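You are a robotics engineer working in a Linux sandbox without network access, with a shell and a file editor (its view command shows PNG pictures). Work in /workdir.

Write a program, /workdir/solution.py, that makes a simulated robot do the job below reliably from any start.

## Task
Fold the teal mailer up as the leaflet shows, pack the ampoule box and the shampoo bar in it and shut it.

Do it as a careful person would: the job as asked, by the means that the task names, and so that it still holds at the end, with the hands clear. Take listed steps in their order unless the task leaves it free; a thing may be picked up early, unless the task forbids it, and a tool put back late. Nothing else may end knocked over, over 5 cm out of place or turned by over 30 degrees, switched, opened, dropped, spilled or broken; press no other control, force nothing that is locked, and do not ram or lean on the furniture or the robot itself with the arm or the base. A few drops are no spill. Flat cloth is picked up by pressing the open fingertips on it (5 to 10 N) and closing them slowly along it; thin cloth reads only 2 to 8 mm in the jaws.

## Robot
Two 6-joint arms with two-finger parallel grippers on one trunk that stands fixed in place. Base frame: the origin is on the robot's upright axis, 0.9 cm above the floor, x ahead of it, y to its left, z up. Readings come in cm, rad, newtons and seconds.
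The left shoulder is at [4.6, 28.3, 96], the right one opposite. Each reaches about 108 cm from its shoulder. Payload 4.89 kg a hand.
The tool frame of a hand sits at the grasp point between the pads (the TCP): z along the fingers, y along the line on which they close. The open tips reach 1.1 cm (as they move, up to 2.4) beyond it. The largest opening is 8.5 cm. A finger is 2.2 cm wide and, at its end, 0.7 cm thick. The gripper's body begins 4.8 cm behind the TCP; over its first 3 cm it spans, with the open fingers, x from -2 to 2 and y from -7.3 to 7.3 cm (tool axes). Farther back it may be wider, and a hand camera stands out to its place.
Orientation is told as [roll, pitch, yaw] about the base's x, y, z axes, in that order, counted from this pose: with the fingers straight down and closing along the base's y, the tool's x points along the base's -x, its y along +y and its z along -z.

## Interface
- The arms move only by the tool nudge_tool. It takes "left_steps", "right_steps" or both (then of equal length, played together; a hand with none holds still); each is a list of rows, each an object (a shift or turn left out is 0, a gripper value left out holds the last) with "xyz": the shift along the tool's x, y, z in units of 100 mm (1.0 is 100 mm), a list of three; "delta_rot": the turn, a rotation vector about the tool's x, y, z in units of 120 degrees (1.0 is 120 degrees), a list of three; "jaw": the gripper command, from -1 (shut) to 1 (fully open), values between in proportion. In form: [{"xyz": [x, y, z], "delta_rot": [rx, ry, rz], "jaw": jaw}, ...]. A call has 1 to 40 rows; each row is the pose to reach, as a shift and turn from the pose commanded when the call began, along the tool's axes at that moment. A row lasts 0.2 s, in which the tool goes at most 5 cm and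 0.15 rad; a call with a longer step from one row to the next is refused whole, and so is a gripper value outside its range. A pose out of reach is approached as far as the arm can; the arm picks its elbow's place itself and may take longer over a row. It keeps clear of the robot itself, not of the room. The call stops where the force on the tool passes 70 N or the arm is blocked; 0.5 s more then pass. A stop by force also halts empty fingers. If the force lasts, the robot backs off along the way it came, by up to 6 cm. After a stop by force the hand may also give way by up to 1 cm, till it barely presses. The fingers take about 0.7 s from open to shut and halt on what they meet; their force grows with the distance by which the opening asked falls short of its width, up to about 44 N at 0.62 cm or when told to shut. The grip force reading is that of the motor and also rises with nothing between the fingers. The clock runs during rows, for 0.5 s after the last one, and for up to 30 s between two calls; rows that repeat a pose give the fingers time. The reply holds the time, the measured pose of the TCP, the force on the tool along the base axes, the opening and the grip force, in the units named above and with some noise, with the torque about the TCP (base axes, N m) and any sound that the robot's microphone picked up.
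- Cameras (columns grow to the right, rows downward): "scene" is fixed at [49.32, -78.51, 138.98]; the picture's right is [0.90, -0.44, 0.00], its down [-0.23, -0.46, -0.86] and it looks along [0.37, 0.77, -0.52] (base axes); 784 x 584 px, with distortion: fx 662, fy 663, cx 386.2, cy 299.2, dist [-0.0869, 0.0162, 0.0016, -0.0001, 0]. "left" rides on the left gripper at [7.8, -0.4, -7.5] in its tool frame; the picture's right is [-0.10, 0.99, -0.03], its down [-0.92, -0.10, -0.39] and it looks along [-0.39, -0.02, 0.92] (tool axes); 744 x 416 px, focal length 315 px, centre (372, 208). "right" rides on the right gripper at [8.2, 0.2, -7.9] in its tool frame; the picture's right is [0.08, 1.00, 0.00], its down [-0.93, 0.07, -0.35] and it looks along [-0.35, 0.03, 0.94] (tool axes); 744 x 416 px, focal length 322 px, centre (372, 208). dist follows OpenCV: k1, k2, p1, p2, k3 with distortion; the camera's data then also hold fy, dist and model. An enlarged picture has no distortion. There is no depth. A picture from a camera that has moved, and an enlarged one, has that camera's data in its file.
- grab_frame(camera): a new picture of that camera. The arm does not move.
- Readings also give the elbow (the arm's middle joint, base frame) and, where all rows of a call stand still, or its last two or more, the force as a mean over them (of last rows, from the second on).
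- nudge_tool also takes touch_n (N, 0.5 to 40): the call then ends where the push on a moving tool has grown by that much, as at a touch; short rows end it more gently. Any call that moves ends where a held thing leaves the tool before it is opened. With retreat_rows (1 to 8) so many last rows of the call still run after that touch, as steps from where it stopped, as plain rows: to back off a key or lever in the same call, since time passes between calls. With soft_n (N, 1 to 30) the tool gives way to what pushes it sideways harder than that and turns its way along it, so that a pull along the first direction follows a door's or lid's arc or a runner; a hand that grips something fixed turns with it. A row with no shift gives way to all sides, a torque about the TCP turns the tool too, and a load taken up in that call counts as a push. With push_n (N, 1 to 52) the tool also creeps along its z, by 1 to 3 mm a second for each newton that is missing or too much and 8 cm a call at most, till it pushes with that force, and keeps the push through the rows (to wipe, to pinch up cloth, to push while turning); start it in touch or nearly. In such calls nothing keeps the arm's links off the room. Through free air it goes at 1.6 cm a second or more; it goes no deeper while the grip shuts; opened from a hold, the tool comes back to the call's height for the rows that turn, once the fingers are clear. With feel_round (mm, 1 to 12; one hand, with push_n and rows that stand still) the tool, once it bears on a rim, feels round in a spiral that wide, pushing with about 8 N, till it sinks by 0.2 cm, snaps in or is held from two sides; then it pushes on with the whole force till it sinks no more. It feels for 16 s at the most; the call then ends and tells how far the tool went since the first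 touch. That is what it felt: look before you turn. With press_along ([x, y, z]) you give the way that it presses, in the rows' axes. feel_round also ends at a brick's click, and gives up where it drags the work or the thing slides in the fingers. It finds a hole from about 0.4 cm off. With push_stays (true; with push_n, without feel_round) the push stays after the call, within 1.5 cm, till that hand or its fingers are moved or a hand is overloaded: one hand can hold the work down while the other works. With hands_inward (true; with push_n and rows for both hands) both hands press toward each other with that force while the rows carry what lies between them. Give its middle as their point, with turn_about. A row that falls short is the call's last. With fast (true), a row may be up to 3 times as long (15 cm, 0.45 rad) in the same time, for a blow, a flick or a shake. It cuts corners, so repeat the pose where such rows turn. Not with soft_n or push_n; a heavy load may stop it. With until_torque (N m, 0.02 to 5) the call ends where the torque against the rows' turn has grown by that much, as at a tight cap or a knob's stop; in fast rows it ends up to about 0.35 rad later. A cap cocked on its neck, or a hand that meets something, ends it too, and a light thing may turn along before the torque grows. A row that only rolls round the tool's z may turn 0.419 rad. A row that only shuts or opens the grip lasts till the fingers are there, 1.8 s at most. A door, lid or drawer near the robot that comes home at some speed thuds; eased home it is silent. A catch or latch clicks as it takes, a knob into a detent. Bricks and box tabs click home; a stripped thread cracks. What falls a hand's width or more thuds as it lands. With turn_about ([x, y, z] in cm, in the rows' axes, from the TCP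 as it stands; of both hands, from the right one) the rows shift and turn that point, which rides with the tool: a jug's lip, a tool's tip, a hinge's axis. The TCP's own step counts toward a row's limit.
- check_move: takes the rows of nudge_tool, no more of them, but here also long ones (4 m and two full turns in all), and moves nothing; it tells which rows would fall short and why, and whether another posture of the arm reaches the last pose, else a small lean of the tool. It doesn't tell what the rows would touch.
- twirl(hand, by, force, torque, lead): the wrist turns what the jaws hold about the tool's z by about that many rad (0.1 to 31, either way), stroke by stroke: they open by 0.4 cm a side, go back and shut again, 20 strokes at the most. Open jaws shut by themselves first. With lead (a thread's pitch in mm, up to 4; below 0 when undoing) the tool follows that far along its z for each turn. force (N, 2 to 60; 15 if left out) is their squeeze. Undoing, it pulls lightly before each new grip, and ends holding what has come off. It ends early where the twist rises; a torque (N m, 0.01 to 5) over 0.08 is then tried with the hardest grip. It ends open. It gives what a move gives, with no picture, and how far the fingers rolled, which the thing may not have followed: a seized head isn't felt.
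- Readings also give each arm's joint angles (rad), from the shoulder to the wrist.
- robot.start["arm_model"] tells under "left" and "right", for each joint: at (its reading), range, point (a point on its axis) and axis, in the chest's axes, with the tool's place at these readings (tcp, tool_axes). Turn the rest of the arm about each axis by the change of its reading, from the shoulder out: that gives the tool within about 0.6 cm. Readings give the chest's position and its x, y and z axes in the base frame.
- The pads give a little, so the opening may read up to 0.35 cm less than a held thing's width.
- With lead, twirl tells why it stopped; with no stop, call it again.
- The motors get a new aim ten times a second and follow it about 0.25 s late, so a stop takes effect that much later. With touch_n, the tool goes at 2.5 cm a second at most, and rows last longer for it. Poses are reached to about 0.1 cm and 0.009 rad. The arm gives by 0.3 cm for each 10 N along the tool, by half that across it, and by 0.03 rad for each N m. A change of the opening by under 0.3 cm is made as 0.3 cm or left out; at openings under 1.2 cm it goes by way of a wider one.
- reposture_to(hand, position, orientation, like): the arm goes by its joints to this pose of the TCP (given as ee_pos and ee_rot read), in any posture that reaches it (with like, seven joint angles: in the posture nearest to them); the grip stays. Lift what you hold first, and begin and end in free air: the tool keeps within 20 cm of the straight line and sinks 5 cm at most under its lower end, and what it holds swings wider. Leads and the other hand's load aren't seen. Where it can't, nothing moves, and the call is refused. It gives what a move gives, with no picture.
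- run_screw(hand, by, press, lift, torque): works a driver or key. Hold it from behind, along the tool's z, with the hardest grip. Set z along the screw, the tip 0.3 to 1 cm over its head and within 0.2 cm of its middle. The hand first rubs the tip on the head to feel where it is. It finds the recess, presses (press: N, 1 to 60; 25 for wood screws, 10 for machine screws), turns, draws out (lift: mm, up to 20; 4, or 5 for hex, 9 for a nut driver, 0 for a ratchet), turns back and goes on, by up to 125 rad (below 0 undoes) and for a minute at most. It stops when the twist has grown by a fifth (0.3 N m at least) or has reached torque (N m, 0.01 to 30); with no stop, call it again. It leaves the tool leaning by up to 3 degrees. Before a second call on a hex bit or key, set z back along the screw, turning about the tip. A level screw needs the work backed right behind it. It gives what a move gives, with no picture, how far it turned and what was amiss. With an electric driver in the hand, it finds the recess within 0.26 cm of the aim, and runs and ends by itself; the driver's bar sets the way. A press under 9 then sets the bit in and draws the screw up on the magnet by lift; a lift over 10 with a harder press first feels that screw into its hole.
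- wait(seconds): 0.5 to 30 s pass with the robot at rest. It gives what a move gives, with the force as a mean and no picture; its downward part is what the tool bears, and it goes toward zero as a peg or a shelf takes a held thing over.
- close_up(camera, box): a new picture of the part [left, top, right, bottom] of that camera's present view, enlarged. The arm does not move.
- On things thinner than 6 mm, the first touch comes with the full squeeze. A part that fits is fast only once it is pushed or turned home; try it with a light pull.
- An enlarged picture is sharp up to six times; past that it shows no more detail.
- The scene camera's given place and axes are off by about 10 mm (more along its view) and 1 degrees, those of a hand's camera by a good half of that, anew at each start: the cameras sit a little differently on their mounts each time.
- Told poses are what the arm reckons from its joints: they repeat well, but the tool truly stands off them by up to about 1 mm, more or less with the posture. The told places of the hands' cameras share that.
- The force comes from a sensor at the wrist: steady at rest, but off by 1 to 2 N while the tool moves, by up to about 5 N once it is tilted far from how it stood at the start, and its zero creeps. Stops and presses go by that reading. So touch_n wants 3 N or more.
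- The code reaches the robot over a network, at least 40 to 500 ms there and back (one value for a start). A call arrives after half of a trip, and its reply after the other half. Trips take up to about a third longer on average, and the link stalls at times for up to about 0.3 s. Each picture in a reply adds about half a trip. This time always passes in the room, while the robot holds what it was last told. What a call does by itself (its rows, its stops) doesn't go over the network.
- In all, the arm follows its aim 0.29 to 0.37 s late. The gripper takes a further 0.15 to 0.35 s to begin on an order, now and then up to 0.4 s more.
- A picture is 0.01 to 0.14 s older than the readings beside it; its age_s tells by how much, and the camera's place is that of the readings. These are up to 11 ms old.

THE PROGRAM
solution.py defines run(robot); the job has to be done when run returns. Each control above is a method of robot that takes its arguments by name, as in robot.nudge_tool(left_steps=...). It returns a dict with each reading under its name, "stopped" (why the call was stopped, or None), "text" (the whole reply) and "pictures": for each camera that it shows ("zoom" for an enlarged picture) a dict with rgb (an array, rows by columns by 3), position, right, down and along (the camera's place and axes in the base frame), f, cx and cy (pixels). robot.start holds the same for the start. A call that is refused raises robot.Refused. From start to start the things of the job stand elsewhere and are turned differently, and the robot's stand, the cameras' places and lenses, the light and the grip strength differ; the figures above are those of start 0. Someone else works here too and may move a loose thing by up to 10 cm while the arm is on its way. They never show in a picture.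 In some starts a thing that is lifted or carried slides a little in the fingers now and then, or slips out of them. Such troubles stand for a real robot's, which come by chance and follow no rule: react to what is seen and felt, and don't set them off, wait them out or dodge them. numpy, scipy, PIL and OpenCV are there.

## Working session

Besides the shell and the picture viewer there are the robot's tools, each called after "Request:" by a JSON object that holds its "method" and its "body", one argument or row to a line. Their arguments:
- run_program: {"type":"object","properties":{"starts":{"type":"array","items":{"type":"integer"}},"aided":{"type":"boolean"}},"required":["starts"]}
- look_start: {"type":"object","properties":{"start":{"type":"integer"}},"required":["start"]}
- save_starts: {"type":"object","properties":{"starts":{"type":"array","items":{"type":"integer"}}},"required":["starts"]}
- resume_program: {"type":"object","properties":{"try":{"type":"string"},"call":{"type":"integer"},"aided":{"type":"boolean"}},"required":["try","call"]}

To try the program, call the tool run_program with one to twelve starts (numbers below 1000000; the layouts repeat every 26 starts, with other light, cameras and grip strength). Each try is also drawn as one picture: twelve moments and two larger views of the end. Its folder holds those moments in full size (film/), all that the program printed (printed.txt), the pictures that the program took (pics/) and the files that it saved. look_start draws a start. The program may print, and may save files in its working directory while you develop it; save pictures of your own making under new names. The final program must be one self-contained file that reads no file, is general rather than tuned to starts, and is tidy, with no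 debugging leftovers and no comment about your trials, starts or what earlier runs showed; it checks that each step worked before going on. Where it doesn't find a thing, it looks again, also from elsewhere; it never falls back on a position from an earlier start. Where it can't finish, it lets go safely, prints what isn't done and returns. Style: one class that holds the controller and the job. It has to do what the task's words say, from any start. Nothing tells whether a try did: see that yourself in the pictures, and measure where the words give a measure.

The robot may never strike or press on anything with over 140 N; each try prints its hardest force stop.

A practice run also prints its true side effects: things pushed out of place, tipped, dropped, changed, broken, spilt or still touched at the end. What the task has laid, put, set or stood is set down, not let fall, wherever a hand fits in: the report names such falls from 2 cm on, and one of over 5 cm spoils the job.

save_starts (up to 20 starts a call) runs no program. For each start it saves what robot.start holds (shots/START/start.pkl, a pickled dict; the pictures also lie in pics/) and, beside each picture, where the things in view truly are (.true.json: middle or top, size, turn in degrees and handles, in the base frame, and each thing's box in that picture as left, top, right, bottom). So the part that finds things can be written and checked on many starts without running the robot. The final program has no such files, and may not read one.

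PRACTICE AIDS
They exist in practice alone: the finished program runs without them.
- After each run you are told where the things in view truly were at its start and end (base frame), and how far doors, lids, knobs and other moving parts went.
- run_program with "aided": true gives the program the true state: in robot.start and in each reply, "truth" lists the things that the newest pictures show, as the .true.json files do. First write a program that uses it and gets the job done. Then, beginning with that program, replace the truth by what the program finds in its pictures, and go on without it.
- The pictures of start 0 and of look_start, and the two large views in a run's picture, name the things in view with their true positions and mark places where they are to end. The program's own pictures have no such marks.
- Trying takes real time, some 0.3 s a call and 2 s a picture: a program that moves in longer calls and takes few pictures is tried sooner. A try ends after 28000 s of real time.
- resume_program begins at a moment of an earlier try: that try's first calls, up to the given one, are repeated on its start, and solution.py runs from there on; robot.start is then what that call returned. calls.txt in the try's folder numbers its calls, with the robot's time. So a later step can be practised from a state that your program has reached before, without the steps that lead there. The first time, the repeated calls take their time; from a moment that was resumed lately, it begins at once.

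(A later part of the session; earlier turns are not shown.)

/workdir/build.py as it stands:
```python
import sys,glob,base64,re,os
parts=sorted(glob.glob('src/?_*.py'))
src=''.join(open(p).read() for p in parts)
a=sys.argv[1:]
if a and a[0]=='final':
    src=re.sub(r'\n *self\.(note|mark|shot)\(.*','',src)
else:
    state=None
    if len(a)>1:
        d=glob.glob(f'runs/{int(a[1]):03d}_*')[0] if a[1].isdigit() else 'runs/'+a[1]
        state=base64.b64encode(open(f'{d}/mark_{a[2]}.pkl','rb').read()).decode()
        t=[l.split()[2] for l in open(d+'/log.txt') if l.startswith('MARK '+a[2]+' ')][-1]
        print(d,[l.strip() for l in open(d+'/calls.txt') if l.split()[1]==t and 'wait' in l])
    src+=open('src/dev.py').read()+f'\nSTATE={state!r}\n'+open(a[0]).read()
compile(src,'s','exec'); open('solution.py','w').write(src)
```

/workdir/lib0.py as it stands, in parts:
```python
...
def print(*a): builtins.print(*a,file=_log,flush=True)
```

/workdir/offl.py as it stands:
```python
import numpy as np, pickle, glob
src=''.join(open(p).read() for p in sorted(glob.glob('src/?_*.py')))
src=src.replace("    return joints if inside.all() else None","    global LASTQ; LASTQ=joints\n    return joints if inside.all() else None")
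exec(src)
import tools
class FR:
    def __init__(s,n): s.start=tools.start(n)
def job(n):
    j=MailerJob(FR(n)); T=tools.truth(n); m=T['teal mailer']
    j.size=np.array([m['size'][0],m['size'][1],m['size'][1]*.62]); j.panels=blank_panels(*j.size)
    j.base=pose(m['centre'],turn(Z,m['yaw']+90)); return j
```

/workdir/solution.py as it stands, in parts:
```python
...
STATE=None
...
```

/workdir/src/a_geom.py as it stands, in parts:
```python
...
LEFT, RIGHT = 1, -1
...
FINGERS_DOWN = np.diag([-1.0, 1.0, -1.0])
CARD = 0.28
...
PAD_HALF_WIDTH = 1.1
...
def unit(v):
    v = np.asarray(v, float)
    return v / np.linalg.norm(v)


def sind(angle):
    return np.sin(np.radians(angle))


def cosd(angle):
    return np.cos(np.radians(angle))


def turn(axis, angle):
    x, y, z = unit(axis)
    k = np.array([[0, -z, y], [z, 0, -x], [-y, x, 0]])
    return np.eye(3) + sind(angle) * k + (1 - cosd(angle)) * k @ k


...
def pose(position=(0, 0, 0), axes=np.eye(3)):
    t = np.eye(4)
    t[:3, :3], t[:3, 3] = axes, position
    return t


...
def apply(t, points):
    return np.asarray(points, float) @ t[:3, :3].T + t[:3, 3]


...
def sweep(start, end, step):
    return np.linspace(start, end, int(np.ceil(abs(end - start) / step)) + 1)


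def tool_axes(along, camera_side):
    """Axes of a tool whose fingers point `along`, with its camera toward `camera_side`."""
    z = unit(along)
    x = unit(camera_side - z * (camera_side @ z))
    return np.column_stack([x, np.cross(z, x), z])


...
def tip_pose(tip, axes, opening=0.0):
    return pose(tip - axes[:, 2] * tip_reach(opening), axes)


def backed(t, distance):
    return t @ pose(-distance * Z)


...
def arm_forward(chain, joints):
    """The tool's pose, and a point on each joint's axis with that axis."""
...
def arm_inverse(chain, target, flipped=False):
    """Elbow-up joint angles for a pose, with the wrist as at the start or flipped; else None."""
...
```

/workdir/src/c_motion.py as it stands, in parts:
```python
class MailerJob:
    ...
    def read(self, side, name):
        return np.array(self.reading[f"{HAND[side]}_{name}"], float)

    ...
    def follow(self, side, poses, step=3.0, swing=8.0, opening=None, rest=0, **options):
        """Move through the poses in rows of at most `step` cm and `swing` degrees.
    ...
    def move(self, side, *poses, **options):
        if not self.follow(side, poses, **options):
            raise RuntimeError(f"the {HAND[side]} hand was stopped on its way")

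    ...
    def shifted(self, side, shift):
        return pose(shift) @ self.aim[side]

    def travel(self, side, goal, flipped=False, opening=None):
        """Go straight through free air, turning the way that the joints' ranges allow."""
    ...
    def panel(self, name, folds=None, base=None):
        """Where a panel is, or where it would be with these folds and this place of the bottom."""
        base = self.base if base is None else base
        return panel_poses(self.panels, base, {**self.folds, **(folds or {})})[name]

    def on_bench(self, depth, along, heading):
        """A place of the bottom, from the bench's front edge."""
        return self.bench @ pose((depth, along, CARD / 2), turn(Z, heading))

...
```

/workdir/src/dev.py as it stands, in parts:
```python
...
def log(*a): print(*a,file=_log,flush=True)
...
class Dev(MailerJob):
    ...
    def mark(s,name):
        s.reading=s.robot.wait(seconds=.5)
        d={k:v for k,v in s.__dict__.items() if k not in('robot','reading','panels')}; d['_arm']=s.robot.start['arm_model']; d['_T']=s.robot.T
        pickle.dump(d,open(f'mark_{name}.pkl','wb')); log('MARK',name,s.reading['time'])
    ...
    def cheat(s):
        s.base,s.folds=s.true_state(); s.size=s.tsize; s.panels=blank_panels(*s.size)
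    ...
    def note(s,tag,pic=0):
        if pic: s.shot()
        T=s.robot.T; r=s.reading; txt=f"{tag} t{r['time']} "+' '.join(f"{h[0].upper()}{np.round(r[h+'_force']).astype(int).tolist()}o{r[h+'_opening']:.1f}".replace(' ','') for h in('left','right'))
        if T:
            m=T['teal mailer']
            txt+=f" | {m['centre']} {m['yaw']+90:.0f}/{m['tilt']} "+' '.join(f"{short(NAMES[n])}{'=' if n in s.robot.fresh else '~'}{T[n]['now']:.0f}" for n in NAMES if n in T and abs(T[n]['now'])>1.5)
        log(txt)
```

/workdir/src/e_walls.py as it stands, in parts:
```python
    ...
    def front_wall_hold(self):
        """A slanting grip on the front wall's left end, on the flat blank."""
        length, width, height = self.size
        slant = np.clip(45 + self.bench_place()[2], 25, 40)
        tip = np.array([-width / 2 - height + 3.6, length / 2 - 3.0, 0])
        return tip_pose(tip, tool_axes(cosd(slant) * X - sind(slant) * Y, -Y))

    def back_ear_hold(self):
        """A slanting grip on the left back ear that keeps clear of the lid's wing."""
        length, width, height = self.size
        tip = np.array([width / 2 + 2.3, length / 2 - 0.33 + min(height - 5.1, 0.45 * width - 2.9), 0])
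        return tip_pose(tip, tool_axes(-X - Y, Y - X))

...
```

View /workdir/view/m.png

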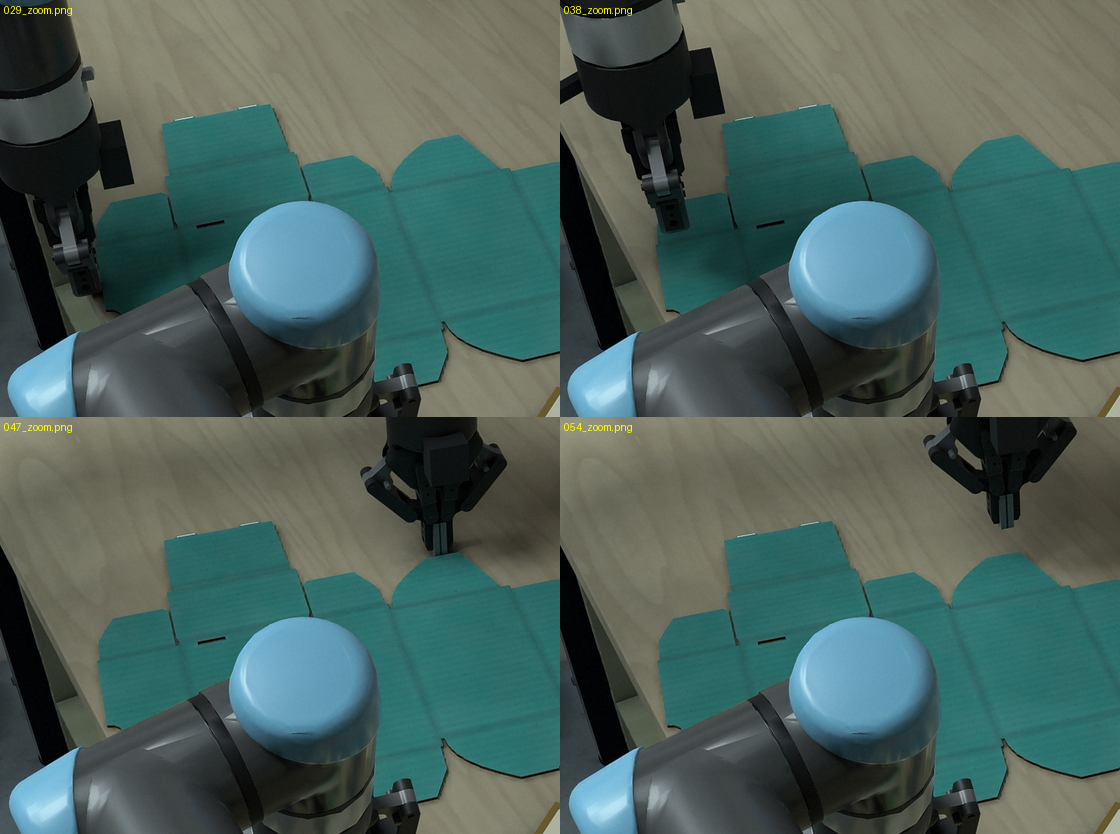

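Request:
{"method": "run_program", "body": {
  "starts": [4],
  "aided": true
}}

```text
start 4: the program ran to its end; ended at 70 s after 43 calls; force stops 0; side effects: order box right inner is still touched; picture: runs/012_start4/film.png
truly, at the start (base frame, cm): teal mailer middle [74.2, 13.7, 78.0], turned -92.0 degrees; ampoule box middle [93.2, -12.1, 79.6], turned -48.0 degrees; teal mailer inside top [74.6, 13.6, 78.1], turned -92.0 degrees; shampoo bar middle [78.0, -14.4, 79.6], turned -22.0 degrees; teal mailer left front ear middle [66.1, 25.2, 78.0], turned to -0.0 degrees (shut 90.0, open 0.0); teal mailer left wall top middle [74.9, 29.8, 78.0], turned to 0.0 degrees (shut 90.0, open 0.0); teal mailer left inner wall middle [75.1, 33.4, 78.0], turned to 0.0 degrees (shut 90.0, open 0.0); teal mailer left outer wall middle [74.7, 26.1, 78.0], turned to -0.0 degrees (shut 90.0, open 0.0); teal mailer front wall middle [65.5, 14.0, 78.0], turned to 0.0 degrees (shut 90.0, open 0.0); teal mailer left back ear middle [83.3, 24.5, 78.0], turned to 0.0 degrees (shut 90.0, open 0.0); teal mailer back wall middle [82.9, 13.3, 78.0], turned to -0.0 degrees (shut 90.0, open 0.0); teal mailer left lid wing middle [91.9, 23.3, 78.0], turned to 0.0 degrees (shut 90.0, open 0.0); teal mailer right front ear middle [65.1, 2.8, 78.0], turned to -0.0 degrees (shut 90.0, open 0.0); teal mailer right outer wall middle [73.7, 1.2, 78.0], turned to -0.0 degrees (shut 90.0, open 0.0); teal mailer lid middle [91.5, 12.9, 78.0], turned to -0.0 degrees (shut 90.0, open 0.0); teal mailer right back ear middle [82.3, 2.1, 78.0], turned to 0.0 degrees (shut 90.0, open 0.0)
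truly, at the end (base frame, cm): teal mailer middle [74.4, 13.6, 78.0], turned -93.0 degrees; ampoule box middle [93.2, -12.1, 79.6], turned -48.0 degrees; teal mailer inside top [74.8, 13.6, 78.1], turned -93.0 degrees; shampoo bar middle [78.0, -14.4, 79.6], turned -22.0 degrees; teal mailer right inner wall middle [73.4, -6.1, 78.0], turned to 0.3 degrees (shut 90.0, open 0.0); teal mailer right wall top middle [73.6, -2.5, 78.0], turned to -0.2 degrees (shut 90.0, open 0.0); teal mailer right outer wall middle [73.7, 1.1, 78.0], turned to 0.0 degrees (shut 90.0, open 0.0); teal mailer left lid wing middle [92.2, 23.2, 78.0], turned to 1.2 degrees (shut 90.0, open 0.0); teal mailer right back ear middle [82.4, 2.0, 78.0], turned to 0.0 degrees (shut 90.0, open 0.0); teal mailer right front ear middle [65.2, 2.9, 78.0], turned to 0.0 degrees (shut 90.0, open 0.0); teal mailer left back ear middle [83.6, 24.3, 78.0], turned to 0.0 degrees (shut 90.0, open 0.0); teal mailer lid middle [91.7, 12.7, 78.0], turned to 0.0 degrees (shut 90.0, open 0.0); teal mailer tuck flap middle [99.9, 12.3, 78.0], turned to 0.0 degrees (shut 90.0, open 0.0); teal mailer back wall middle [83.1, 13.2, 78.0], turned to -0.0 degrees (shut 90.0, open 0.0); kit board middle [87.0, -16.7, 78.2], turned -65.0 degrees; teal mailer right lid wing middle [91.1, 2.3, 78.0], turned to 0.2 degrees (shut 90.0, open 0.0)
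truly, parts that move: teal mailer left front ear turns from 90 (shut) to 0 (open) degrees: -0 at the start, -0 to -0 on the way, -0 at the end; teal mailer left wall top turns from 90 (shut) to 0 (open) degrees: 0 at the start, -0.2 to 6.4 on the way, -0.2 at the end; teal mailer left inner wall turns from 90 (shut) to 0 (open) degrees: 0 at the start, 0 to 6.1 on the way, 0 at the end; teal mailer left outer wall turns from 90 (shut) to 0 (open) degrees: -0 at the start, -0 to 3.7 on the way, 0.4 at the end; teal mailer front wall turns from 90 (shut) to 0 (open) degrees: 0 at the start, 0 to 1.1 on the way, 1.1 at the end; teal mailer left back ear turns from 90 (shut) to 0 (open) degrees: 0 at the start, 0 to 0 on the way, 0 at the end; teal mailer back wall turns from 90 (shut) to 0 (open) degrees: -0 at the start, -0 to -0 on the way, -0 at the end; teal mailer left lid wing turns from 90 (shut) to 0 (open) degrees: 0 at the start, 0 to 1.2 on the way, 1.2 at the end
```

```bash
cd /workdir && ./lg 50
```

```text
runs/012_start4
[18.2        10.8         6.62125555]
held t11.1 L[1,0,0]o8.5 R[-2,1,22]o7.4 | [74.2, 13.7, 78.0] -2/0 
MARK held 12.2
down -0.06 t19.7 L[0,0,0]o0.0 R[-2,1,22]o7.4 | [74.2, 13.7, 78.0] -2/0 
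free t20.7 L[0,-1,0]o0.0 R[-2,1,22]o7.4 | [74.2, 13.7, 78.0] -2/0 
edge t22.2 L[0,6,1]o0.0 R[-2,1,22]o7.4 | [74.2, 13.6, 78.0] -3/0 
lift 5 t23.5 L[0,4,0]o0.0 R[-2,1,22]o7.4 | [74.2, 13.6, 78.0] -3/0 Lo=2 Lt=3 Li=3
lift 10 t24.7 L[0,4,0]o0.0 R[-2,1,22]o7.4 | [74.2, 13.6, 78.0] -3/0 Lo=4 Lt=6 Li=6
lift 20 t26.3 L[0,0,0]o0.0 R[-2,1,22]o7.4 | [74.2, 13.6, 78.0] -3/0 
off t29.5 L[0,0,0]o0.0 R[-2,1,22]o7.4 | [74.2, 13.6, 78.0] -3/0 
down -0.08 t37.1 L[0,0,2]o0.0 R[-2,1,22]o7.4 | [74.2, 13.6, 78.0] -3/0 
free t38.1 L[0,0,0]o0.0 R[-2,1,22]o7.4 | [74.2, 13.6, 78.0] -3/0 
edge t39.6 L[-2,0,1]o0.0 R[-2,1,21]o7.4 | [74.3, 13.6, 78.0] -3/0 
lift 5 t40.9 L[-2,1,-1]o0.0 R[-2,1,22]o7.4 | [74.3, 13.6, 78.3] -3/1 
lift 10 t42.1 L[0,0,0]o0.0 R[-1,1,22]o7.4 | [74.3, 13.6, 78.0] -3/0 
lift 20 t43.7 L[0,0,0]o0.0 R[-2,1,22]o7.4 | [74.3, 13.6, 78.0] -3/0 
lift 30 t45.2 L[0,0,0]o0.0 R[-2,1,22]o7.4 | [74.3, 13.6, 78.0] -3/0 
lift 45 t47.0 L[0,0,0]o0.0 R[-1,1,22]o7.4 | [74.3, 13.6, 78.0] -3/0 
lift 60 t48.8 L[0,0,0]o0.0 R[-2,0,22]o7.4 | [74.3, 13.6, 78.0] -3/0 
off t51.1 L[0,0,-1]o0.0 R[-1,1,21]o7.4 | [74.3, 13.6, 78.0] -3/0 
down -0.12 t59.2 L[1,0,2]o0.0 R[-2,0,22]o7.4 | [74.3, 13.6, 78.0] -3/0 
free t60.1 L[0,0,0]o0.0 R[-2,0,22]o7.4 | [74.3, 13.6, 78.0] -3/0 
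edge t61.7 L[0,3,0]o0.0 R[-2,0,22]o7.4 | [74.4, 13.6, 78.0] -3/0 
lift 10 t63.4 L[0,-1,0]o0.0 R[-2,0,22]o7.4 | [74.4, 13.6, 78.0] -3/0 
lift 20 t65.0 L[0,0,-1]o0.0 R[-2,0,22]o7.4 | [74.4, 13.6, 78.0] -3/0 
lift 30 t66.6 L[0,0,0]o0.0 R[-2,0,22]o7.4 | [74.4, 13.6, 78.0] -3/0 
lift 45 t68.3 L[0,0,0]o0.0 R[-1,0,22]o7.4 | [74.4, 13.6, 78.0] -3/0 
lift 60 t70.1 L[0,0,0]o0.0 R[-2,0,22]o7.4 | [74.4, 13.6, 78.0] -3/0 
```

```bash
cd /workdir
cat > t2.py <<'E'
from offl import *
import offl
np.set_printoptions(precision=2,suppress=True,linewidth=200)
j=job(4); z=j.base[2,3]-CARD/2
h=j.back_ear_hold()
for bx,by,yaw in ((55,20,0),(60,45,20),(66,5,-8)):
  j.bench=pose((bx,by,z),turn(Z,yaw)); print('bench',bx,by,yaw,' rows: heading, cols: fold 0 30 60 90 120 146 (q5,q6)')
  for hd in (135,120,105,90,60,30,0):
    j.base=j.on_bench(8,0,hd); s='%4d '%hd
    for fl in (True,False):
      for f in (0,30,60,90,120,146):
        g=j.panel(('back ear',1),{'back':f})@h
        offl.LASTQ=None
        q=arm_inverse(j.chain[1],g,fl); Q=offl.LASTQ
        s+='     -     ' if Q is None else '%s%4.1f,%4.1f '%(' ' if q is not None else '!',Q[4],Q[5])
      s+=' | '
    print(s)
E
python3 t2.py
```

```text
bench 55 20 0  rows: heading, cols: fold 0 30 60 90 120 146 (q5,q6)
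 135  -2.0,-1.6  -2.1,-1.7  -2.2,-1.8  -2.3,-1.8 !-2.4,-1.8  -2.5,-1.7  | ! 2.0, 1.6   2.1, 1.4   2.2, 1.3   2.3, 1.3   2.4, 1.4   2.5, 1.5  | 
 120  -1.3,-1.6  -1.5,-2.0  -1.9,-2.2  -2.2,-2.3  -2.5,-2.2 !-2.6,-2.0  |   1.3, 1.6 ! 1.5, 1.2   1.9, 0.9   2.2, 0.9   2.5, 0.9   2.6, 1.1  | 
 105  -0.6,-1.6  -0.9,-2.3  -1.4,-2.6  -2.0,-2.7  -2.4,-2.7  -2.7,-2.6  |   0.6, 1.6 ! 0.9, 0.9   1.4, 0.6   2.0, 0.5   2.4, 0.4   2.7, 0.5  | 
  90  -0.1,-1.6  -0.5,-2.8  -1.0,-3.0 !-1.6,-3.1 !-2.2, 3.1  -2.6, 2.9  |   0.1, 1.6   0.5, 0.3   1.0, 0.2   1.6, 0.1   2.2,-0.0   2.6,-0.2  | 
  60  -0.4, 1.6  -0.4, 2.1  -0.7, 2.4  -1.0, 2.5  -1.5, 2.4  -1.9, 2.2  |   0.4,-1.6   0.4,-1.0   0.7,-0.7   1.0,-0.7   1.5,-0.8   1.9,-1.0  | 
  30  -0.7, 1.6  -0.7, 1.6 !-0.7, 1.7  -0.8, 1.7  -0.9, 1.7  -0.9, 1.7  |   0.7,-1.6   0.7,-1.5   0.7,-1.5   0.8,-1.4   0.9,-1.4   0.9,-1.4  | 
   0      -          -      -1.0, 1.3 !-0.8, 1.1  -0.7, 1.0  -0.5, 1.0  |      -       1.0,-1.7   1.0,-1.9   0.8,-2.0   0.7,-2.1   0.5,-2.2  | 
bench 60 45 20  rows: heading, cols: fold 0 30 60 90 120 146 (q5,q6)
 135  -1.8,-1.6  -1.9,-1.8  -2.1,-2.0  -2.3,-2.0 !-2.5,-1.9  -2.5,-1.8  |   1.8, 1.6   1.9, 1.3   2.1, 1.2   2.3, 1.1   2.5, 1.2   2.5, 1.3  | 
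 120  -1.0,-1.6  -1.2,-2.1  -1.7,-2.4  -2.1,-2.4  -2.5,-2.4 !-2.7,-2.2  |   1.0, 1.6 ! 1.2, 1.1   1.7, 0.8   2.1, 0.7   2.5, 0.7   2.7, 0.9  | 
 105  -0.4,-1.6  -0.7,-2.5  -1.2,-2.7  -1.9,-2.8  -2.4,-2.9  -2.7,-3.0  |   0.4, 1.6 ! 0.7, 0.7   1.2, 0.4   1.9, 0.3   2.4, 0.2   2.7, 0.2  | 
  90      -     !-0.4,-3.1 !-0.9,-3.1 !-1.5, 3.1  -2.1, 2.9  -2.5, 2.7  |      -       0.4, 0.0   0.9, 0.0   1.5,-0.1   2.1,-0.2   2.5,-0.5  | 
  60  -0.4, 1.6 !-0.5, 2.0  -0.7, 2.2  -0.9, 2.3  -1.3, 2.3  -1.7, 2.1  |   0.4,-1.6   0.5,-1.2   0.7,-0.9   0.9,-0.8   1.3,-0.9   1.7,-1.1  | 
  30  -0.8, 1.6  -0.8, 1.6 !-0.8, 1.6  -0.8, 1.6  -0.8, 1.6  -0.8, 1.6  |   0.8,-1.6   0.8,-1.6   0.8,-1.6   0.8,-1.5   0.8,-1.5   0.8,-1.6  | 
   0      -          -          -     !-0.9, 1.0  -0.7, 0.9  -0.4, 0.8  |      -       1.1,-1.8   1.0,-1.9   0.9,-2.1   0.7,-2.3   0.4,-2.4  | 
bench 66 5 -8  rows: heading, cols: fold 0 30 60 90 120 146 (q5,q6)
 135  -2.0,-1.6  -2.1,-1.8  -2.2,-1.9  -2.3,-1.9      -          -      |   2.0, 1.6   2.1, 1.4   2.2, 1.3   2.3, 1.2   2.4, 1.3   2.5, 1.4  | 
 120  -1.5,-1.6  -1.6,-1.9  -1.9,-2.2  -2.2,-2.3 !-2.5,-2.3      -      | ! 1.5, 1.6   1.6, 1.2   1.9, 1.0   2.2, 0.8   2.5, 0.9   2.7, 1.0  | 
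 105  -1.0,-1.6  -1.1,-2.1  -1.5,-2.5  -2.0,-2.7  -2.4,-2.8  -2.7,-2.8  | ! 1.0, 1.6   1.1, 1.0   1.5, 0.7   2.0, 0.5   2.4, 0.4   2.7, 0.4  | 
  90  -0.5,-1.6  -0.7,-2.4  -1.2,-2.8  -1.7,-3.0 !-2.2, 3.1  -2.6, 2.8  |   0.5, 1.6   0.7, 0.7   1.2, 0.4   1.7, 0.1   2.2,-0.1   2.6,-0.3  | 
  60      -      -0.4, 2.7  -0.7, 2.8  -1.2, 2.7  -1.6, 2.5  -2.0, 2.2  |      -       0.4,-0.4   0.7,-0.4   1.2,-0.5   1.6,-0.7   2.0,-1.0  | 
  30      -          -      -0.7, 1.9  -0.8, 2.0  -1.0, 2.0  -1.2, 1.8  |   0.6,-1.6   0.6,-1.4   0.7,-1.2   0.8,-1.1   1.0,-1.2   1.2,-1.3  | 
   0      -          -          -          -      -0.7, 1.3  -0.6, 1.3  |      -          -       0.9,-1.8   0.8,-1.8   0.7,-1.9   0.6,-1.8  | 
```

```bash
cd /workdir && cat > t2.py <<'E'
from offl import *
import offl
np.set_printoptions(precision=2,suppress=True,linewidth=200)
j=job(4); z=j.base[2,3]-CARD/2
hb=j.back_ear_hold(); ch=j.chain[1]
def ok(poses):
    last=None; m=9
    for g in poses:
        q=arm_inverse(ch,g,True)
        if q is None: return '  -  '
        if last is not None and abs(q-last).max()>1.0: return '  j  '
        last=q; m=min(m,(q-ch['range'][:,0]).min(),(ch['range'][:,1]-q).min(),abs(q[4])-.1)
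        p=apply(np.linalg.inv(j.bench),arm_forward(ch,q)[1][3:5])
        if np.any((p[:,0]>-7)&(p[:,2]<7)): return '  c  '
    return '%4.2f '%m
for bx,by,yaw in ((55,10,-8),(55,45,20),(60,25,10),(66,5,-8),(66,50,20),(66,10,20),(66,45,-8),(55,45,-5)):
  j.bench=pose((bx,by,z),turn(Z,yaw)); j.base=j.on_bench(5,0,0); hf=j.front_wall_hold()
  s=t=u=''
  for hd in range(80,140,7):
    j.base=j.on_bench(10,0,hd)
    s+=ok([pose(10*Z)@backed(j.base@hb,8)]+[j.panel(('back ear',1),{'back':f})@hb for f in np.linspace(0,147,15)])
    u+=ok([pose(10*Z)@backed(j.base@hb,8)]+[j.panel(('back ear',1),{'back':f})@hb for f in np.linspace(0,95,10)])
    t+=ok([j.panel('front',{'front':60},j.on_bench(7,0,h))@hf for h in np.linspace(0,hd,10)]+[j.panel('front',{'front':f})@hf for f in np.linspace(60,147,9)])
  print((bx,by,yaw),'\n  back',s,'\n  b95 ',u,'\n  frnt',t)
print(list(range(80,140,7)))
E
python3 t2.py
```

```text
(55, 10, -8) 
  back   -    -    -  0.17 0.10   -    -    -    -   
  b95    -    -  0.04 0.17 0.10 0.10 0.18 0.29 0.23  
  frnt 0.51 0.65 0.50 0.29 0.07   -    -    -    -  
(55, 45, 20) 
  back   -    -    -    j    -    -    -    -    -   
  b95    -    -    -    j    -    -    -    -  0.06  
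  frnt 0.35 0.41 0.51 0.51 0.47 0.27 0.08   -    -  
(60, 25, 10) 
  back   -    -    -  0.08   -    -    -    -    -   
  b95    -    -    -  0.08   -  0.05 0.15 0.28 0.21  
  frnt 0.53 0.65 0.48 0.28 0.06   -    -    -    -  
(66, 5, -8) 
  back   -    -    -  0.03   -    -    -    -    -   
  b95    -    -  0.10 0.26 0.42 0.46 0.43 0.21   -   
  frnt 0.59 0.46 0.22   -    -    -    -    -    -  
(66, 50, 20) 
  back   -    -    -    -    -  0.21   -    -    -   
  b95    -    -    -    -  0.18 0.21 0.18 0.21 0.30  
  frnt 0.38 0.42 0.42 0.42 0.36 0.13   -    -    -  
(66, 10, 20) 
  back 0.10   -    -    -    -    -    -    -    -   
  b95  0.27 0.32 0.33 0.38 0.31 0.08   -    -    -   
  frnt 0.10   -    -    -    -    -    -    -    -  
(66, 45, -8) 
  back   -    -    -    -    -    -    -    -  0.19  
  b95    -    -    -    -    -    -  0.04 0.20 0.19  
  frnt   -    -    -    -    -    -    -    -    -  
(55, 45, -5) 
  back   -    -    -    -    -    -    j    -    -   
  b95    -    -    -    -    -    -    j    -    -   
  frnt 0.04 0.04 0.04 0.04 0.04 0.04 0.04 0.04 0.04 
[80, 87, 94, 101, 108, 115, 122, 129, 136]
```

```bash
cd /workdir
mkdir -p old && mv src/e_walls.py old/e_walls_overhang.py && cat > src/e_walls.py <<'E'

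    # ------------------------------------------------------------ holding and lifting

    def touch(self, side, way, distance, force=3.5):
        """Feel along a direction, and tell whether something was met."""
        return not self.follow(side, [self.shifted(side, way * distance)], step=0.07, touch_n=force)

    def hold_down(self, side, spot, opening=0.0, lean=35):
        """Press the finger tips on the mailer's bottom, the hand leaning to its own side."""
        axes = self.base[:3, :3] @ turn(X, -side * lean) @ tool_axes(-Z, side * Y)
        goal = tip_pose(apply(self.base, (*spot, CARD / 2 + PAD_HALF_WIDTH * sind(lean))), axes, opening)
        self.travel(side, pose(9 * Z) @ goal, opening=opening)
        self.move(side, pose(0.3 * Z) @ goal, step=2.0)
        self.follow(side, [], rest=10, push_n=25, push_stays=True, press_along=(-axes[2]).tolist())

    def meet_edge(self, side, edge, outward):
        """Set the shut finger tips on the bench, with their flank against an edge of the flat card."""
        axes = tool_axes(-Z, outward)
        goal = tip_pose(edge + outward * (PAD_HALF_WIDTH + 0.8) - CARD / 2 * Z, axes)
        self.travel(side, pose(9 * Z) @ goal, opening=0.0)
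        self.move(side, pose(0.4 * Z) @ goal, step=2.0)
        self.touch(side, -Z, 0.7)
        self.note("down %.2f" % (self.aim[side][2, 3] - goal[2, 3]))
        self.move(side, self.shifted(side, 0.06 * Z))
        met = self.touch(side, -outward, 1.8)
        self.note("edge %.2f" % ((self.aim[side] - goal)[:3, 3] @ outward + 0.8))
        return met
E
cat > x2.py <<'E'
def lift(j,side,name,point,states,extra,pre):
    start=j.aim[side].copy(); p0=apply(j.panel(name),point)
    return start,p0
def run(robot):
    j=Dev(robot,STATE); Dev.locate=Dev.cheat; j.cheat(); log(j.size); L,W,H=j.size
    B=j.base; Rb=B[:3,:3]
    j.travel(LEFT,pose((55,30,105),FINGERS_DOWN))
    j.hold_down(RIGHT,(W/2-1.5,0),0,40); j.note('held')
    e=np.array([-W/2-H,2.5,0])
    j.meet_edge(LEFT,apply(B,e),-Rb[:,0]); start=j.aim[LEFT].copy()
    def at(a):
        pre=.2+.004*min(a,60)
        r=H-pre-np.interp(a,(55,90),(0,1.0))
        p=np.array([-W/2-r*cosd(a),2.5,r*sind(a)])+np.interp(a,(0,90),(0,1))*(CARD/2)*np.array([-sind(a),0,1-cosd(a)])
        return pose(Rb@(p-e))@start
    a0=0
    for a in (0,5,10,20,35,55,75,90,110,130,140,146):
        j.move(LEFT,*[at(x) for x in sweep(a0,a,3)],step=1,rest=3); a0=a; j.note('lift %d %s'%(a,j.read(LEFT,'force')),a in(55,146))
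    for t in (2,2,4,8):
        j.reading=j.robot.wait(seconds=t); j.note('wait %s'%j.read(LEFT,'force'))
    j.move(LEFT,*[at(x) for x in sweep(146,90,6)],pose(Rb@(-3*X))@at(90),rest=3); j.note('off %s'%j.read(LEFT,'force'))
    j.move(LEFT,j.shifted(LEFT,12*Z)); j.move(RIGHT,j.shifted(RIGHT,8*Z)); j.cheat()
    j.mark('front')
    j.hold_down(RIGHT,(0,0),7,40); j.note('held')
    B=j.base; Rb=B[:3,:3]
    o=j.panels['wing',LEFT][3]; e=.42*o[6]+.58*o[7]; out=unit(np.cross(Z,o[7]-o[6]))
    j.meet_edge(LEFT,apply(B,e),Rb@out); start=j.aim[LEFT].copy()
    j.mark('wing')
    def at(a):
        r=e[0]-W/2-.2-.005*a
        p=np.array([W/2+r*cosd(a),e[1],r*sind(a)])
        return pose(Rb@(p-e))@start
    a0=0
    for a in (0,3,6,10,20,35,55,70):
        j.move(LEFT,*[at(x) for x in sweep(a0,a,2)],step=1,rest=3); a0=a; j.note('lift %d %s'%(a,j.read(LEFT,'force')),a in(20,70))
E
python3 build.py x2.py
```

```text
(no output)
```

Request:
{"method": "run_program", "body": {
  "starts": [4],
  "aided": true
}}

```text
start 4: the program crashed; ended at 84 s after 34 calls; force stops 0; side effects: order box is still touched; picture: runs/013_start4/film.png
truly, at the start (base frame, cm): teal mailer middle [74.2, 13.7, 78.0], turned -92.0 degrees; ampoule box middle [93.2, -12.1, 79.6], turned -48.0 degrees; teal mailer inside top [74.6, 13.6, 78.1], turned -92.0 degrees; shampoo bar middle [78.0, -14.4, 79.6], turned -22.0 degrees; teal mailer left front ear middle [66.1, 25.2, 78.0], turned to -0.0 degrees (shut 90.0, open 0.0); teal mailer left wall top middle [74.9, 29.8, 78.0], turned to 0.0 degrees (shut 90.0, open 0.0); teal mailer left inner wall middle [75.1, 33.4, 78.0], turned to 0.0 degrees (shut 90.0, open 0.0); teal mailer left outer wall middle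 [74.7, 26.1, 78.0], turned to -0.0 degrees (shut 90.0, open 0.0); teal mailer front wall middle [65.5, 14.0, 78.0], turned to 0.0 degrees (shut 90.0, open 0.0); teal mailer left back ear middle [83.3, 24.5, 78.0], turned to 0.0 degrees (shut 90.0, open 0.0); teal mailer back wall middle [82.9, 13.3, 78.0], turned to -0.0 degrees (shut 90.0, open 0.0); teal mailer left lid wing middle [91.9, 23.3, 78.0], turned to 0.0 degrees (shut 90.0, open 0.0); teal mailer right front ear middle [65.1, 2.8, 78.0], turned to -0.0 degrees (shut 90.0, open 0.0); teal mailer right outer wall middle [73.7, 1.2, 78.0], turned to -0.0 degrees (shut 90.0, open 0.0); teal mailer lid middle [91.5, 12.9, 78.0], turned to -0.0 degrees (shut 90.0, open 0.0); teal mailer right back ear middle [82.3, 2.1, 78.0], turned to 0.0 degrees (shut 90.0, open 0.0)
truly, at the end (base frame, cm): teal mailer middle [74.3, 13.7, 78.0], turned -93.0 degrees; ampoule box middle [93.2, -12.1, 79.6], turned -48.0 degrees; teal mailer inside top [74.7, 13.7, 78.1], turned -93.0 degrees; shampoo bar middle [78.0, -14.4, 79.6], turned -22.0 degrees; teal mailer back wall middle [83.0, 13.3, 78.0], turned to 0.0 degrees (shut 90.0, open 0.0); teal mailer front wall middle [65.6, 14.1, 78.0], turned to 0.0 degrees (shut 90.0, open 0.0); teal mailer right outer wall middle [73.7, 1.2, 78.0], turned to 0.0 degrees (shut 90.0, open 0.0); teal mailer right back ear middle [82.4, 2.1, 78.0], turned to 0.0 degrees (shut 90.0, open 0.0); teal mailer right front ear middle [65.2, 2.9, 78.0], turned to 0.0 degrees (shut 90.0, open 0.0); teal mailer left outer wall middle [74.8, 26.1, 78.0], turned to 0.0 degrees (shut 90.0, open 0.0); teal mailer left back ear middle [83.4, 24.5, 78.0], turned to 0.0 degrees (shut 90.0, open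 0.0); teal mailer left front ear middle [66.2, 25.2, 78.0], turned to 0.0 degrees (shut 90.0, open 0.0); teal mailer right wall top middle [73.5, -2.5, 78.0], turned to -0.0 degrees (shut 90.0, open 0.0); teal mailer left wall top middle [75.0, 29.8, 78.0], turned to -0.0 degrees (shut 90.0, open 0.0); teal mailer lid middle [91.6, 12.9, 78.0], turned to -0.0 degrees (shut 90.0, open 0.0); teal mailer right inner wall middle [73.4, -6.1, 78.0], turned to -0.0 degrees (shut 90.0, open 0.0)
truly, parts that move: teal mailer left front ear turns from 90 (shut) to 0 (open) degrees: -0 at the start, -0 to -0 on the way, 0 at the end; teal mailer left wall top turns from 90 (shut) to 0 (open) degrees: 0 at the start, 0 to 0 on the way, -0 at the end; teal mailer left inner wall turns from 90 (shut) to 0 (open) degrees: 0 at the start, 0 to 0 on the way, 0 at the end; teal mailer left outer wall turns from 90 (shut) to 0 (open) degrees: -0 at the start, -0 to -0 on the way, 0 at the end; teal mailer front wall turns from 90 (shut) to 0 (open) degrees: 0 at the start, 0 to 8.3 on the way, 0 at the end; teal mailer left back ear turns from 90 (shut) to 0 (open) degrees: 0 at the start, 0 to 0 on the way, 0 at the end; teal mailer back wall turns from 90 (shut) to 0 (open) degrees: -0 at the start, -0 to -0 on the way, 0 at the end; teal mailer left lid wing turns from 90 (shut) to 0 (open) degrees: 0 at the start, 0 to 0 on the way, 0 at the end
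Traceback (most recent call last):
  File "solution.py", line 436, in run
    j.meet_edge(LEFT,apply(B,e),Rb@out); start=j.aim[LEFT].copy()
    ~~~~~~~~~~~^^^^^^^^^^^^^^^^^^^^^^^^
  File "solution.py", line 331, in meet_edge
    self.travel(side, pose(9 * Z) @ goal, opening=0.0)
    ~~~~~~~~~~~^^^^^^^^^^^^^^^^^^^^^^^^^^^^^^^^^^^^^^^
  File "solution.py", line 282, in travel
    raise RuntimeError(f"the {HAND[side]} hand can't reach {np.round(goal[:3, 3])}")
RuntimeError: the left hand can't reach [97. 24. 89.]
```

```bash
cd /workdir && ./lg 50
```

```text
runs/013_start4
[18.2        10.8         6.62125555]
held t9.2 L[0,0,0]o8.5 R[-6,-2,26]o0.0 | [74.2, 13.7, 78.0] -2/0 
down -0.18 t16.7 L[0,-1,0]o0.0 R[-5,-2,26]o0.0 | [74.2, 13.7, 78.0] -2/0 
edge 0.06 t21.1 L[0,0,0]o0.0 R[-5,-2,26]o0.0 | [74.2, 13.7, 78.0] -2/0 
lift 0 [-3.6 -0.4 -0.4] t22.6 L[-4,0,0]o0.0 R[-5,-1,25]o0.0 | [74.2, 13.7, 78.0] -2/0 
lift 5 [-3.9 -0.6 -0.9] t24.6 L[-4,-1,-1]o0.0 R[-4,-1,26]o0.0 | [74.2, 13.7, 78.0] -3/0 front=4
lift 10 [-4.5  0.4 -2.7] t26.5 L[-4,0,-3]o0.0 R[-4,-1,25]o0.0 | [74.3, 13.7, 78.0] -3/0 front=8
lift 20 [ 0.3 -0.1 -0.4] t29.0 L[0,0,0]o0.0 R[-4,-1,26]o0.0 | [74.3, 13.7, 78.0] -3/0 
lift 35 [ 0.8  0.4 -0.6] t31.6 L[1,0,-1]o0.0 R[-4,-1,25]o0.0 | [74.3, 13.7, 78.0] -3/0 
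lift 55 [-0.3 -0.3 -0.3] t34.7 L[0,0,0]o0.0 R[-3,-1,26]o0.0 | [74.3, 13.7, 78.0] -3/0 
lift 75 [-0.9 -0.1  0.5] t37.8 L[-1,0,0]o0.0 R[-4,-1,26]o0.0 | [74.3, 13.7, 78.0] -3/0 
lift 90 [-0.3  0.5  0.2] t40.3 L[0,0,0]o0.0 R[-4,-1,26]o0.0 | [74.3, 13.7, 78.0] -3/0 
lift 110 [-0.3 -0.2 -0.6] t43.3 L[0,0,-1]o0.0 R[-4,-1,26]o0.0 | [74.3, 13.7, 78.0] -3/0 
lift 130 [ 0.2  0.  -0.7] t46.3 L[0,0,-1]o0.0 R[-3,-1,25]o0.0 | [74.3, 13.7, 78.0] -3/0 
lift 140 [-0.4 -0.4 -0.4] t48.7 L[0,0,0]o0.0 R[-3,0,25]o0.0 | [74.3, 13.7, 78.0] -3/0 
lift 146 [0.  0.2 0.2] t50.6 L[0,0,0]o0.0 R[-3,0,26]o0.0 | [74.3, 13.7, 78.0] -3/0 
wait [0.3 0.2 0.3] t53.5 L[0,0,0]o0.0 R[-3,-1,26]o0.0 | [74.3, 13.7, 78.0] -3/0 
wait [0.2 0.1 0. ] t56.1 L[0,0,0]o0.0 R[-3,-1,25]o0.0 | [74.3, 13.7, 78.0] -3/0 
wait [0.1 0.  0.1] t60.7 L[0,0,0]o0.0 R[-3,-1,25]o0.0 | [74.3, 13.7, 78.0] -3/0 
wait [0.  0.1 0.1] t69.3 L[0,0,0]o0.0 R[-3,-1,25]o0.0 | [74.3, 13.7, 78.0] -3/0 
off [ 0.8 -0.1  0. ] t73.0 L[1,0,0]o0.0 R[-2,0,26]o0.0 | [74.3, 13.7, 78.0] -3/0 
MARK front 77.1
held t84.0 L[0,0,0]o0.0 R[-1,1,25]o7.2 | [74.3, 13.7, 78.0] -3/0 
```

```bash
cd /workdir && cat > x2.py <<'E'
def run(robot):
    j=Dev(robot,STATE); Dev.locate=Dev.cheat; j.cheat(); log(j.size); L,W,H=j.size
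    j.bench=pose((62.46,11.67,j.base[2,3]-CARD/2),turn(Z,9.6))
    B=j.base; Rb=B[:3,:3]
    j.travel(LEFT,pose((55,30,105),FINGERS_DOWN))
    j.hold_down(RIGHT,(W/2-1.5,0),0,40); j.note('held')
    e=np.array([-W/2-H,2.5,0])
    j.meet_edge(LEFT,apply(B,e),-Rb[:,0]); start=j.aim[LEFT].copy()
    def at(a):
        r=H-np.interp(a,(30,90),(.5,1.2))
        p=np.array([-W/2-r*cosd(a),2.5,r*sind(a)])+np.interp(a,(0,90),(0,1))*(CARD/2)*np.array([-sind(a),0,1-cosd(a)])
        return pose(Rb@(p-e))@start
    j.follow(LEFT,[],rest=8,push_n=11,press_along=[-1,0,0]); j.note('pre %.2f'%((j.aim[LEFT]-start)[:3,3]@Rb[:,0]))
    a0=0
    for a in (5,10,20,35):
        d=j.aim[LEFT]-at(a0); d[:3,:3]=0
        j.follow(LEFT,[at(x)+d for x in sweep(a0,a,2)],step=1,rest=3,push_n=11,press_along=[-1,0,0]); a0=a; j.note('lift %d %s %s'%(a,j.read(LEFT,'force'),np.round((j.aim[LEFT]-at(a))[:3,3],2)))
    for a in (55,75,90,110,130,140,146):
        j.move(LEFT,*[at(x) for x in sweep(a0,a,3)[1:]],step=1,rest=3); a0=a; j.note('lift %d %s'%(a,j.read(LEFT,'force')),a in(55,146))
    for t in (2,2,4,8):
        j.reading=j.robot.wait(seconds=t); j.note('wait %s'%j.read(LEFT,'force'))
    j.move(LEFT,*[at(x) for x in sweep(146,90,6)],pose(Rb@(-3*X))@at(90),rest=3); j.note('off %s'%j.read(LEFT,'force'))
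    j.move(LEFT,j.shifted(LEFT,12*Z)); j.move(RIGHT,j.shifted(RIGHT,8*Z)); j.cheat()
    j.mark('front')
E
python3 build.py x2.py
```

```text
(no output)
```

Request:
{"method": "run_program", "body": {
  "starts": [4],
  "aided": true
}}

```text
start 4: the program ran to its end; ended at 78 s after 31 calls; force stops 0; side effects: none; picture: runs/014_start4/film.png
truly, at the start (base frame, cm): teal mailer middle [74.2, 13.7, 78.0], turned -92.0 degrees; ampoule box middle [93.2, -12.1, 79.6], turned -48.0 degrees; teal mailer inside top [74.6, 13.6, 78.1], turned -92.0 degrees; shampoo bar middle [78.0, -14.4, 79.6], turned -22.0 degrees; teal mailer left front ear middle [66.1, 25.2, 78.0], turned to -0.0 degrees (shut 90.0, open 0.0); teal mailer left wall top middle [74.9, 29.8, 78.0], turned to 0.0 degrees (shut 90.0, open 0.0); teal mailer left inner wall middle [75.1, 33.4, 78.0], turned to 0.0 degrees (shut 90.0, open 0.0); teal mailer left outer wall middle [74.7, 26.1, 78.0], turned to -0.0 degrees (shut 90.0, open 0.0); teal mailer front wall middle [65.5, 14.0, 78.0], turned to 0.0 degrees (shut 90.0, open 0.0); teal mailer left back ear middle [83.3, 24.5, 78.0], turned to 0.0 degrees (shut 90.0, open 0.0); teal mailer back wall middle [82.9, 13.3, 78.0], turned to -0.0 degrees (shut 90.0, open 0.0); teal mailer left lid wing middle [91.9, 23.3, 78.0], turned to 0.0 degrees (shut 90.0, open 0.0); teal mailer right front ear middle [65.1, 2.8, 78.0], turned to -0.0 degrees (shut 90.0, open 0.0); teal mailer right outer wall middle [73.7, 1.2, 78.0], turned to -0.0 degrees (shut 90.0, open 0.0); teal mailer lid middle [91.5, 12.9, 78.0], turned to -0.0 degrees (shut 90.0, open 0.0); teal mailer right back ear middle [82.3, 2.1, 78.0],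 turned to 0.0 degrees (shut 90.0, open 0.0)
truly, at the end (base frame, cm): teal mailer middle [74.5, 13.7, 78.0], turned -93.0 degrees; ampoule box middle [93.2, -12.1, 79.6], turned -48.0 degrees; teal mailer inside top [74.9, 13.6, 78.1], turned -93.0 degrees; shampoo bar middle [78.0, -14.4, 79.6], turned -22.0 degrees; teal mailer back wall middle [83.2, 13.2, 78.0], turned to 0.0 degrees (shut 90.0, open 0.0); teal mailer right back ear middle [82.5, 2.0, 78.0], turned to 0.1 degrees (shut 90.0, open 0.0); teal mailer right outer wall middle [73.8, 1.2, 78.0], turned to 0.0 degrees (shut 90.0, open 0.0); teal mailer front wall middle [65.8, 14.1, 78.1], turned to 2.8 degrees (shut 90.0, open 0.0); teal mailer left back ear middle [83.7, 24.3, 78.0], turned to 0.0 degrees (shut 90.0, open 0.0); teal mailer lid middle [91.8, 12.7, 78.0], turned to -0.0 degrees (shut 90.0, open 0.0); teal mailer left outer wall middle [75.2, 26.1, 78.0], turned to 0.0 degrees (shut 90.0, open 0.0); teal mailer right wall top middle [73.6, -2.5, 78.0], turned to -0.0 degrees (shut 90.0, open 0.0); teal mailer right front ear middle [65.3, 3.0, 78.1], turned to 0.0 degrees (shut 90.0, open 0.0); teal mailer right lid wing middle [91.2, 2.2, 78.0], turned to 0.0 degrees (shut 90.0, open 0.0); teal mailer left front ear middle [66.6, 25.3, 78.1], turned to 0.0 degrees (shut 90.0, open 0.0); teal mailer left wall top middle [75.4, 29.8, 78.0], turned to -0.0 degrees (shut 90.0, open 0.0)
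truly, parts that move: teal mailer left front ear turns from 90 (shut) to 0 (open) degrees: -0 at the start, -0 to -0 on the way, 0 at the end; teal mailer left wall top turns from 90 (shut) to 0 (open) degrees: 0 at the start, 0 to 0 on the way, -0 at the end; teal mailer left inner wall turns from 90 (shut) to 0 (open) degrees: 0 at the start, 0 to 0 on the way, 0 at the end; teal mailer left outer wall turns from 90 (shut) to 0 (open) degrees: -0 at the start, -0 to -0 on the way, 0 at the end; teal mailer front wall turns from 90 (shut) to 0 (open) degrees: 0 at the start, 0 to 17.2 on the way, 2.8 at the end; teal mailer left back ear turns from 90 (shut) to 0 (open) degrees: 0 at the start, 0 to 0 on the way, 0 at the end; teal mailer back wall turns from 90 (shut) to 0 (open) degrees: -0 at the start, -0 to -0 on the way, 0 at the end; teal mailer left lid wing turns from 90 (shut) to 0 (open) degrees: 0 at the start, 0 to 0 on the way, 0 at the end
```

```bash
cd /workdir && ./lg 50
```

```text
runs/014_start4
[18.2        10.8         6.62125555]
held t9.1 L[1,0,0]o8.5 R[-6,-2,25]o0.0 | [74.2, 13.7, 78.0] -2/0 
down -0.15 t16.8 L[0,-2,0]o0.0 R[-6,-2,25]o0.0 | [74.2, 13.7, 78.0] -2/0 
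edge 0.07 t21.1 L[0,0,-1]o0.0 R[-5,-1,25]o0.0 | [74.2, 13.7, 78.0] -2/0 
pre 0.33 t23.5 L[-6,3,0]o0.0 R[0,-2,25]o0.0 | [74.5, 13.6, 78.0] -3/0 
lift 5 [-11.5   2.9   0. ] [-0.14  0.06 -0.16] t25.7 L[-12,3,0]o0.0 R[2,-2,24]o0.0 | [74.5, 13.6, 78.0] -3/0 front=3
lift 10 [-11.7   3.4  -0.3] [-0.12  0.05 -0.18] t27.8 L[-12,3,0]o0.0 R[2,-2,24]o0.0 | [74.5, 13.6, 78.0] -3/0 front=8
lift 20 [-11.2   3.3  -1.1] [-0.19  0.06 -0.16] t30.4 L[-11,3,-1]o0.0 R[2,-2,24]o0.0 | [74.6, 13.6, 78.0] -3/0 front=17
lift 35 [0.3 0.8 0.1] [ 2.04 -0.08  0.08] t33.6 L[0,1,0]o0.0 R[3,-2,24]o0.0 | [74.6, 13.6, 78.0] -3/0 front=3
lift 55 [ 0.1 -0.4 -0.8] t36.6 L[0,0,-1]o0.0 R[3,-2,24]o0.0 | [74.6, 13.6, 78.0] -3/0 front=3
lift 75 [ 0.1 -0.4  0.1] t39.5 L[0,0,0]o0.0 R[2,-2,24]o0.0 | [74.6, 13.6, 78.0] -3/0 front=3
lift 90 [0.5 0.  0.1] t41.9 L[0,0,0]o0.0 R[2,-2,24]o0.0 | [74.6, 13.6, 78.0] -3/0 front=3
lift 110 [ 0.2 -0.2  0. ] t44.6 L[0,0,0]o0.0 R[2,-2,24]o0.0 | [74.6, 13.6, 78.0] -3/0 front=3
lift 130 [0.2 0.1 0.4] t47.4 L[0,0,0]o0.0 R[3,-2,24]o0.0 | [74.6, 13.6, 78.0] -3/0 front=3
lift 140 [-0.3  0.4  0.4] t49.6 L[0,0,0]o0.0 R[2,-2,25]o0.0 | [74.6, 13.6, 78.0] -3/0 front=3
lift 146 [ 0.1 -0.1  0. ] t51.3 L[0,0,0]o0.0 R[2,-2,24]o0.0 | [74.6, 13.6, 78.0] -3/0 front=3
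wait [ 0.3 -0.2 -0.1] t54.0 L[0,0,0]o0.0 R[2,-2,24]o0.0 | [74.6, 13.6, 78.0] -3/0 front=3
wait [ 0.2 -0.2 -0.3] t56.6 L[0,0,0]o0.0 R[2,-2,24]o0.0 | [74.6, 13.6, 78.0] -3/0 front=3
wait [ 0.1 -0.3 -0.1] t61.2 L[0,0,0]o0.0 R[2,-2,24]o0.0 | [74.6, 13.6, 78.0] -3/0 front=3
wait [ 0.2 -0.1 -0.1] t69.8 L[0,0,0]o0.0 R[2,-2,24]o0.0 | [74.6, 13.6, 78.0] -3/0 front=3
off [ 0.  -0.4 -0.3] t73.5 L[0,0,0]o0.0 R[2,-2,24]o0.0 | [74.6, 13.7, 78.0] -3/0 front=3
MARK front 77.5
```

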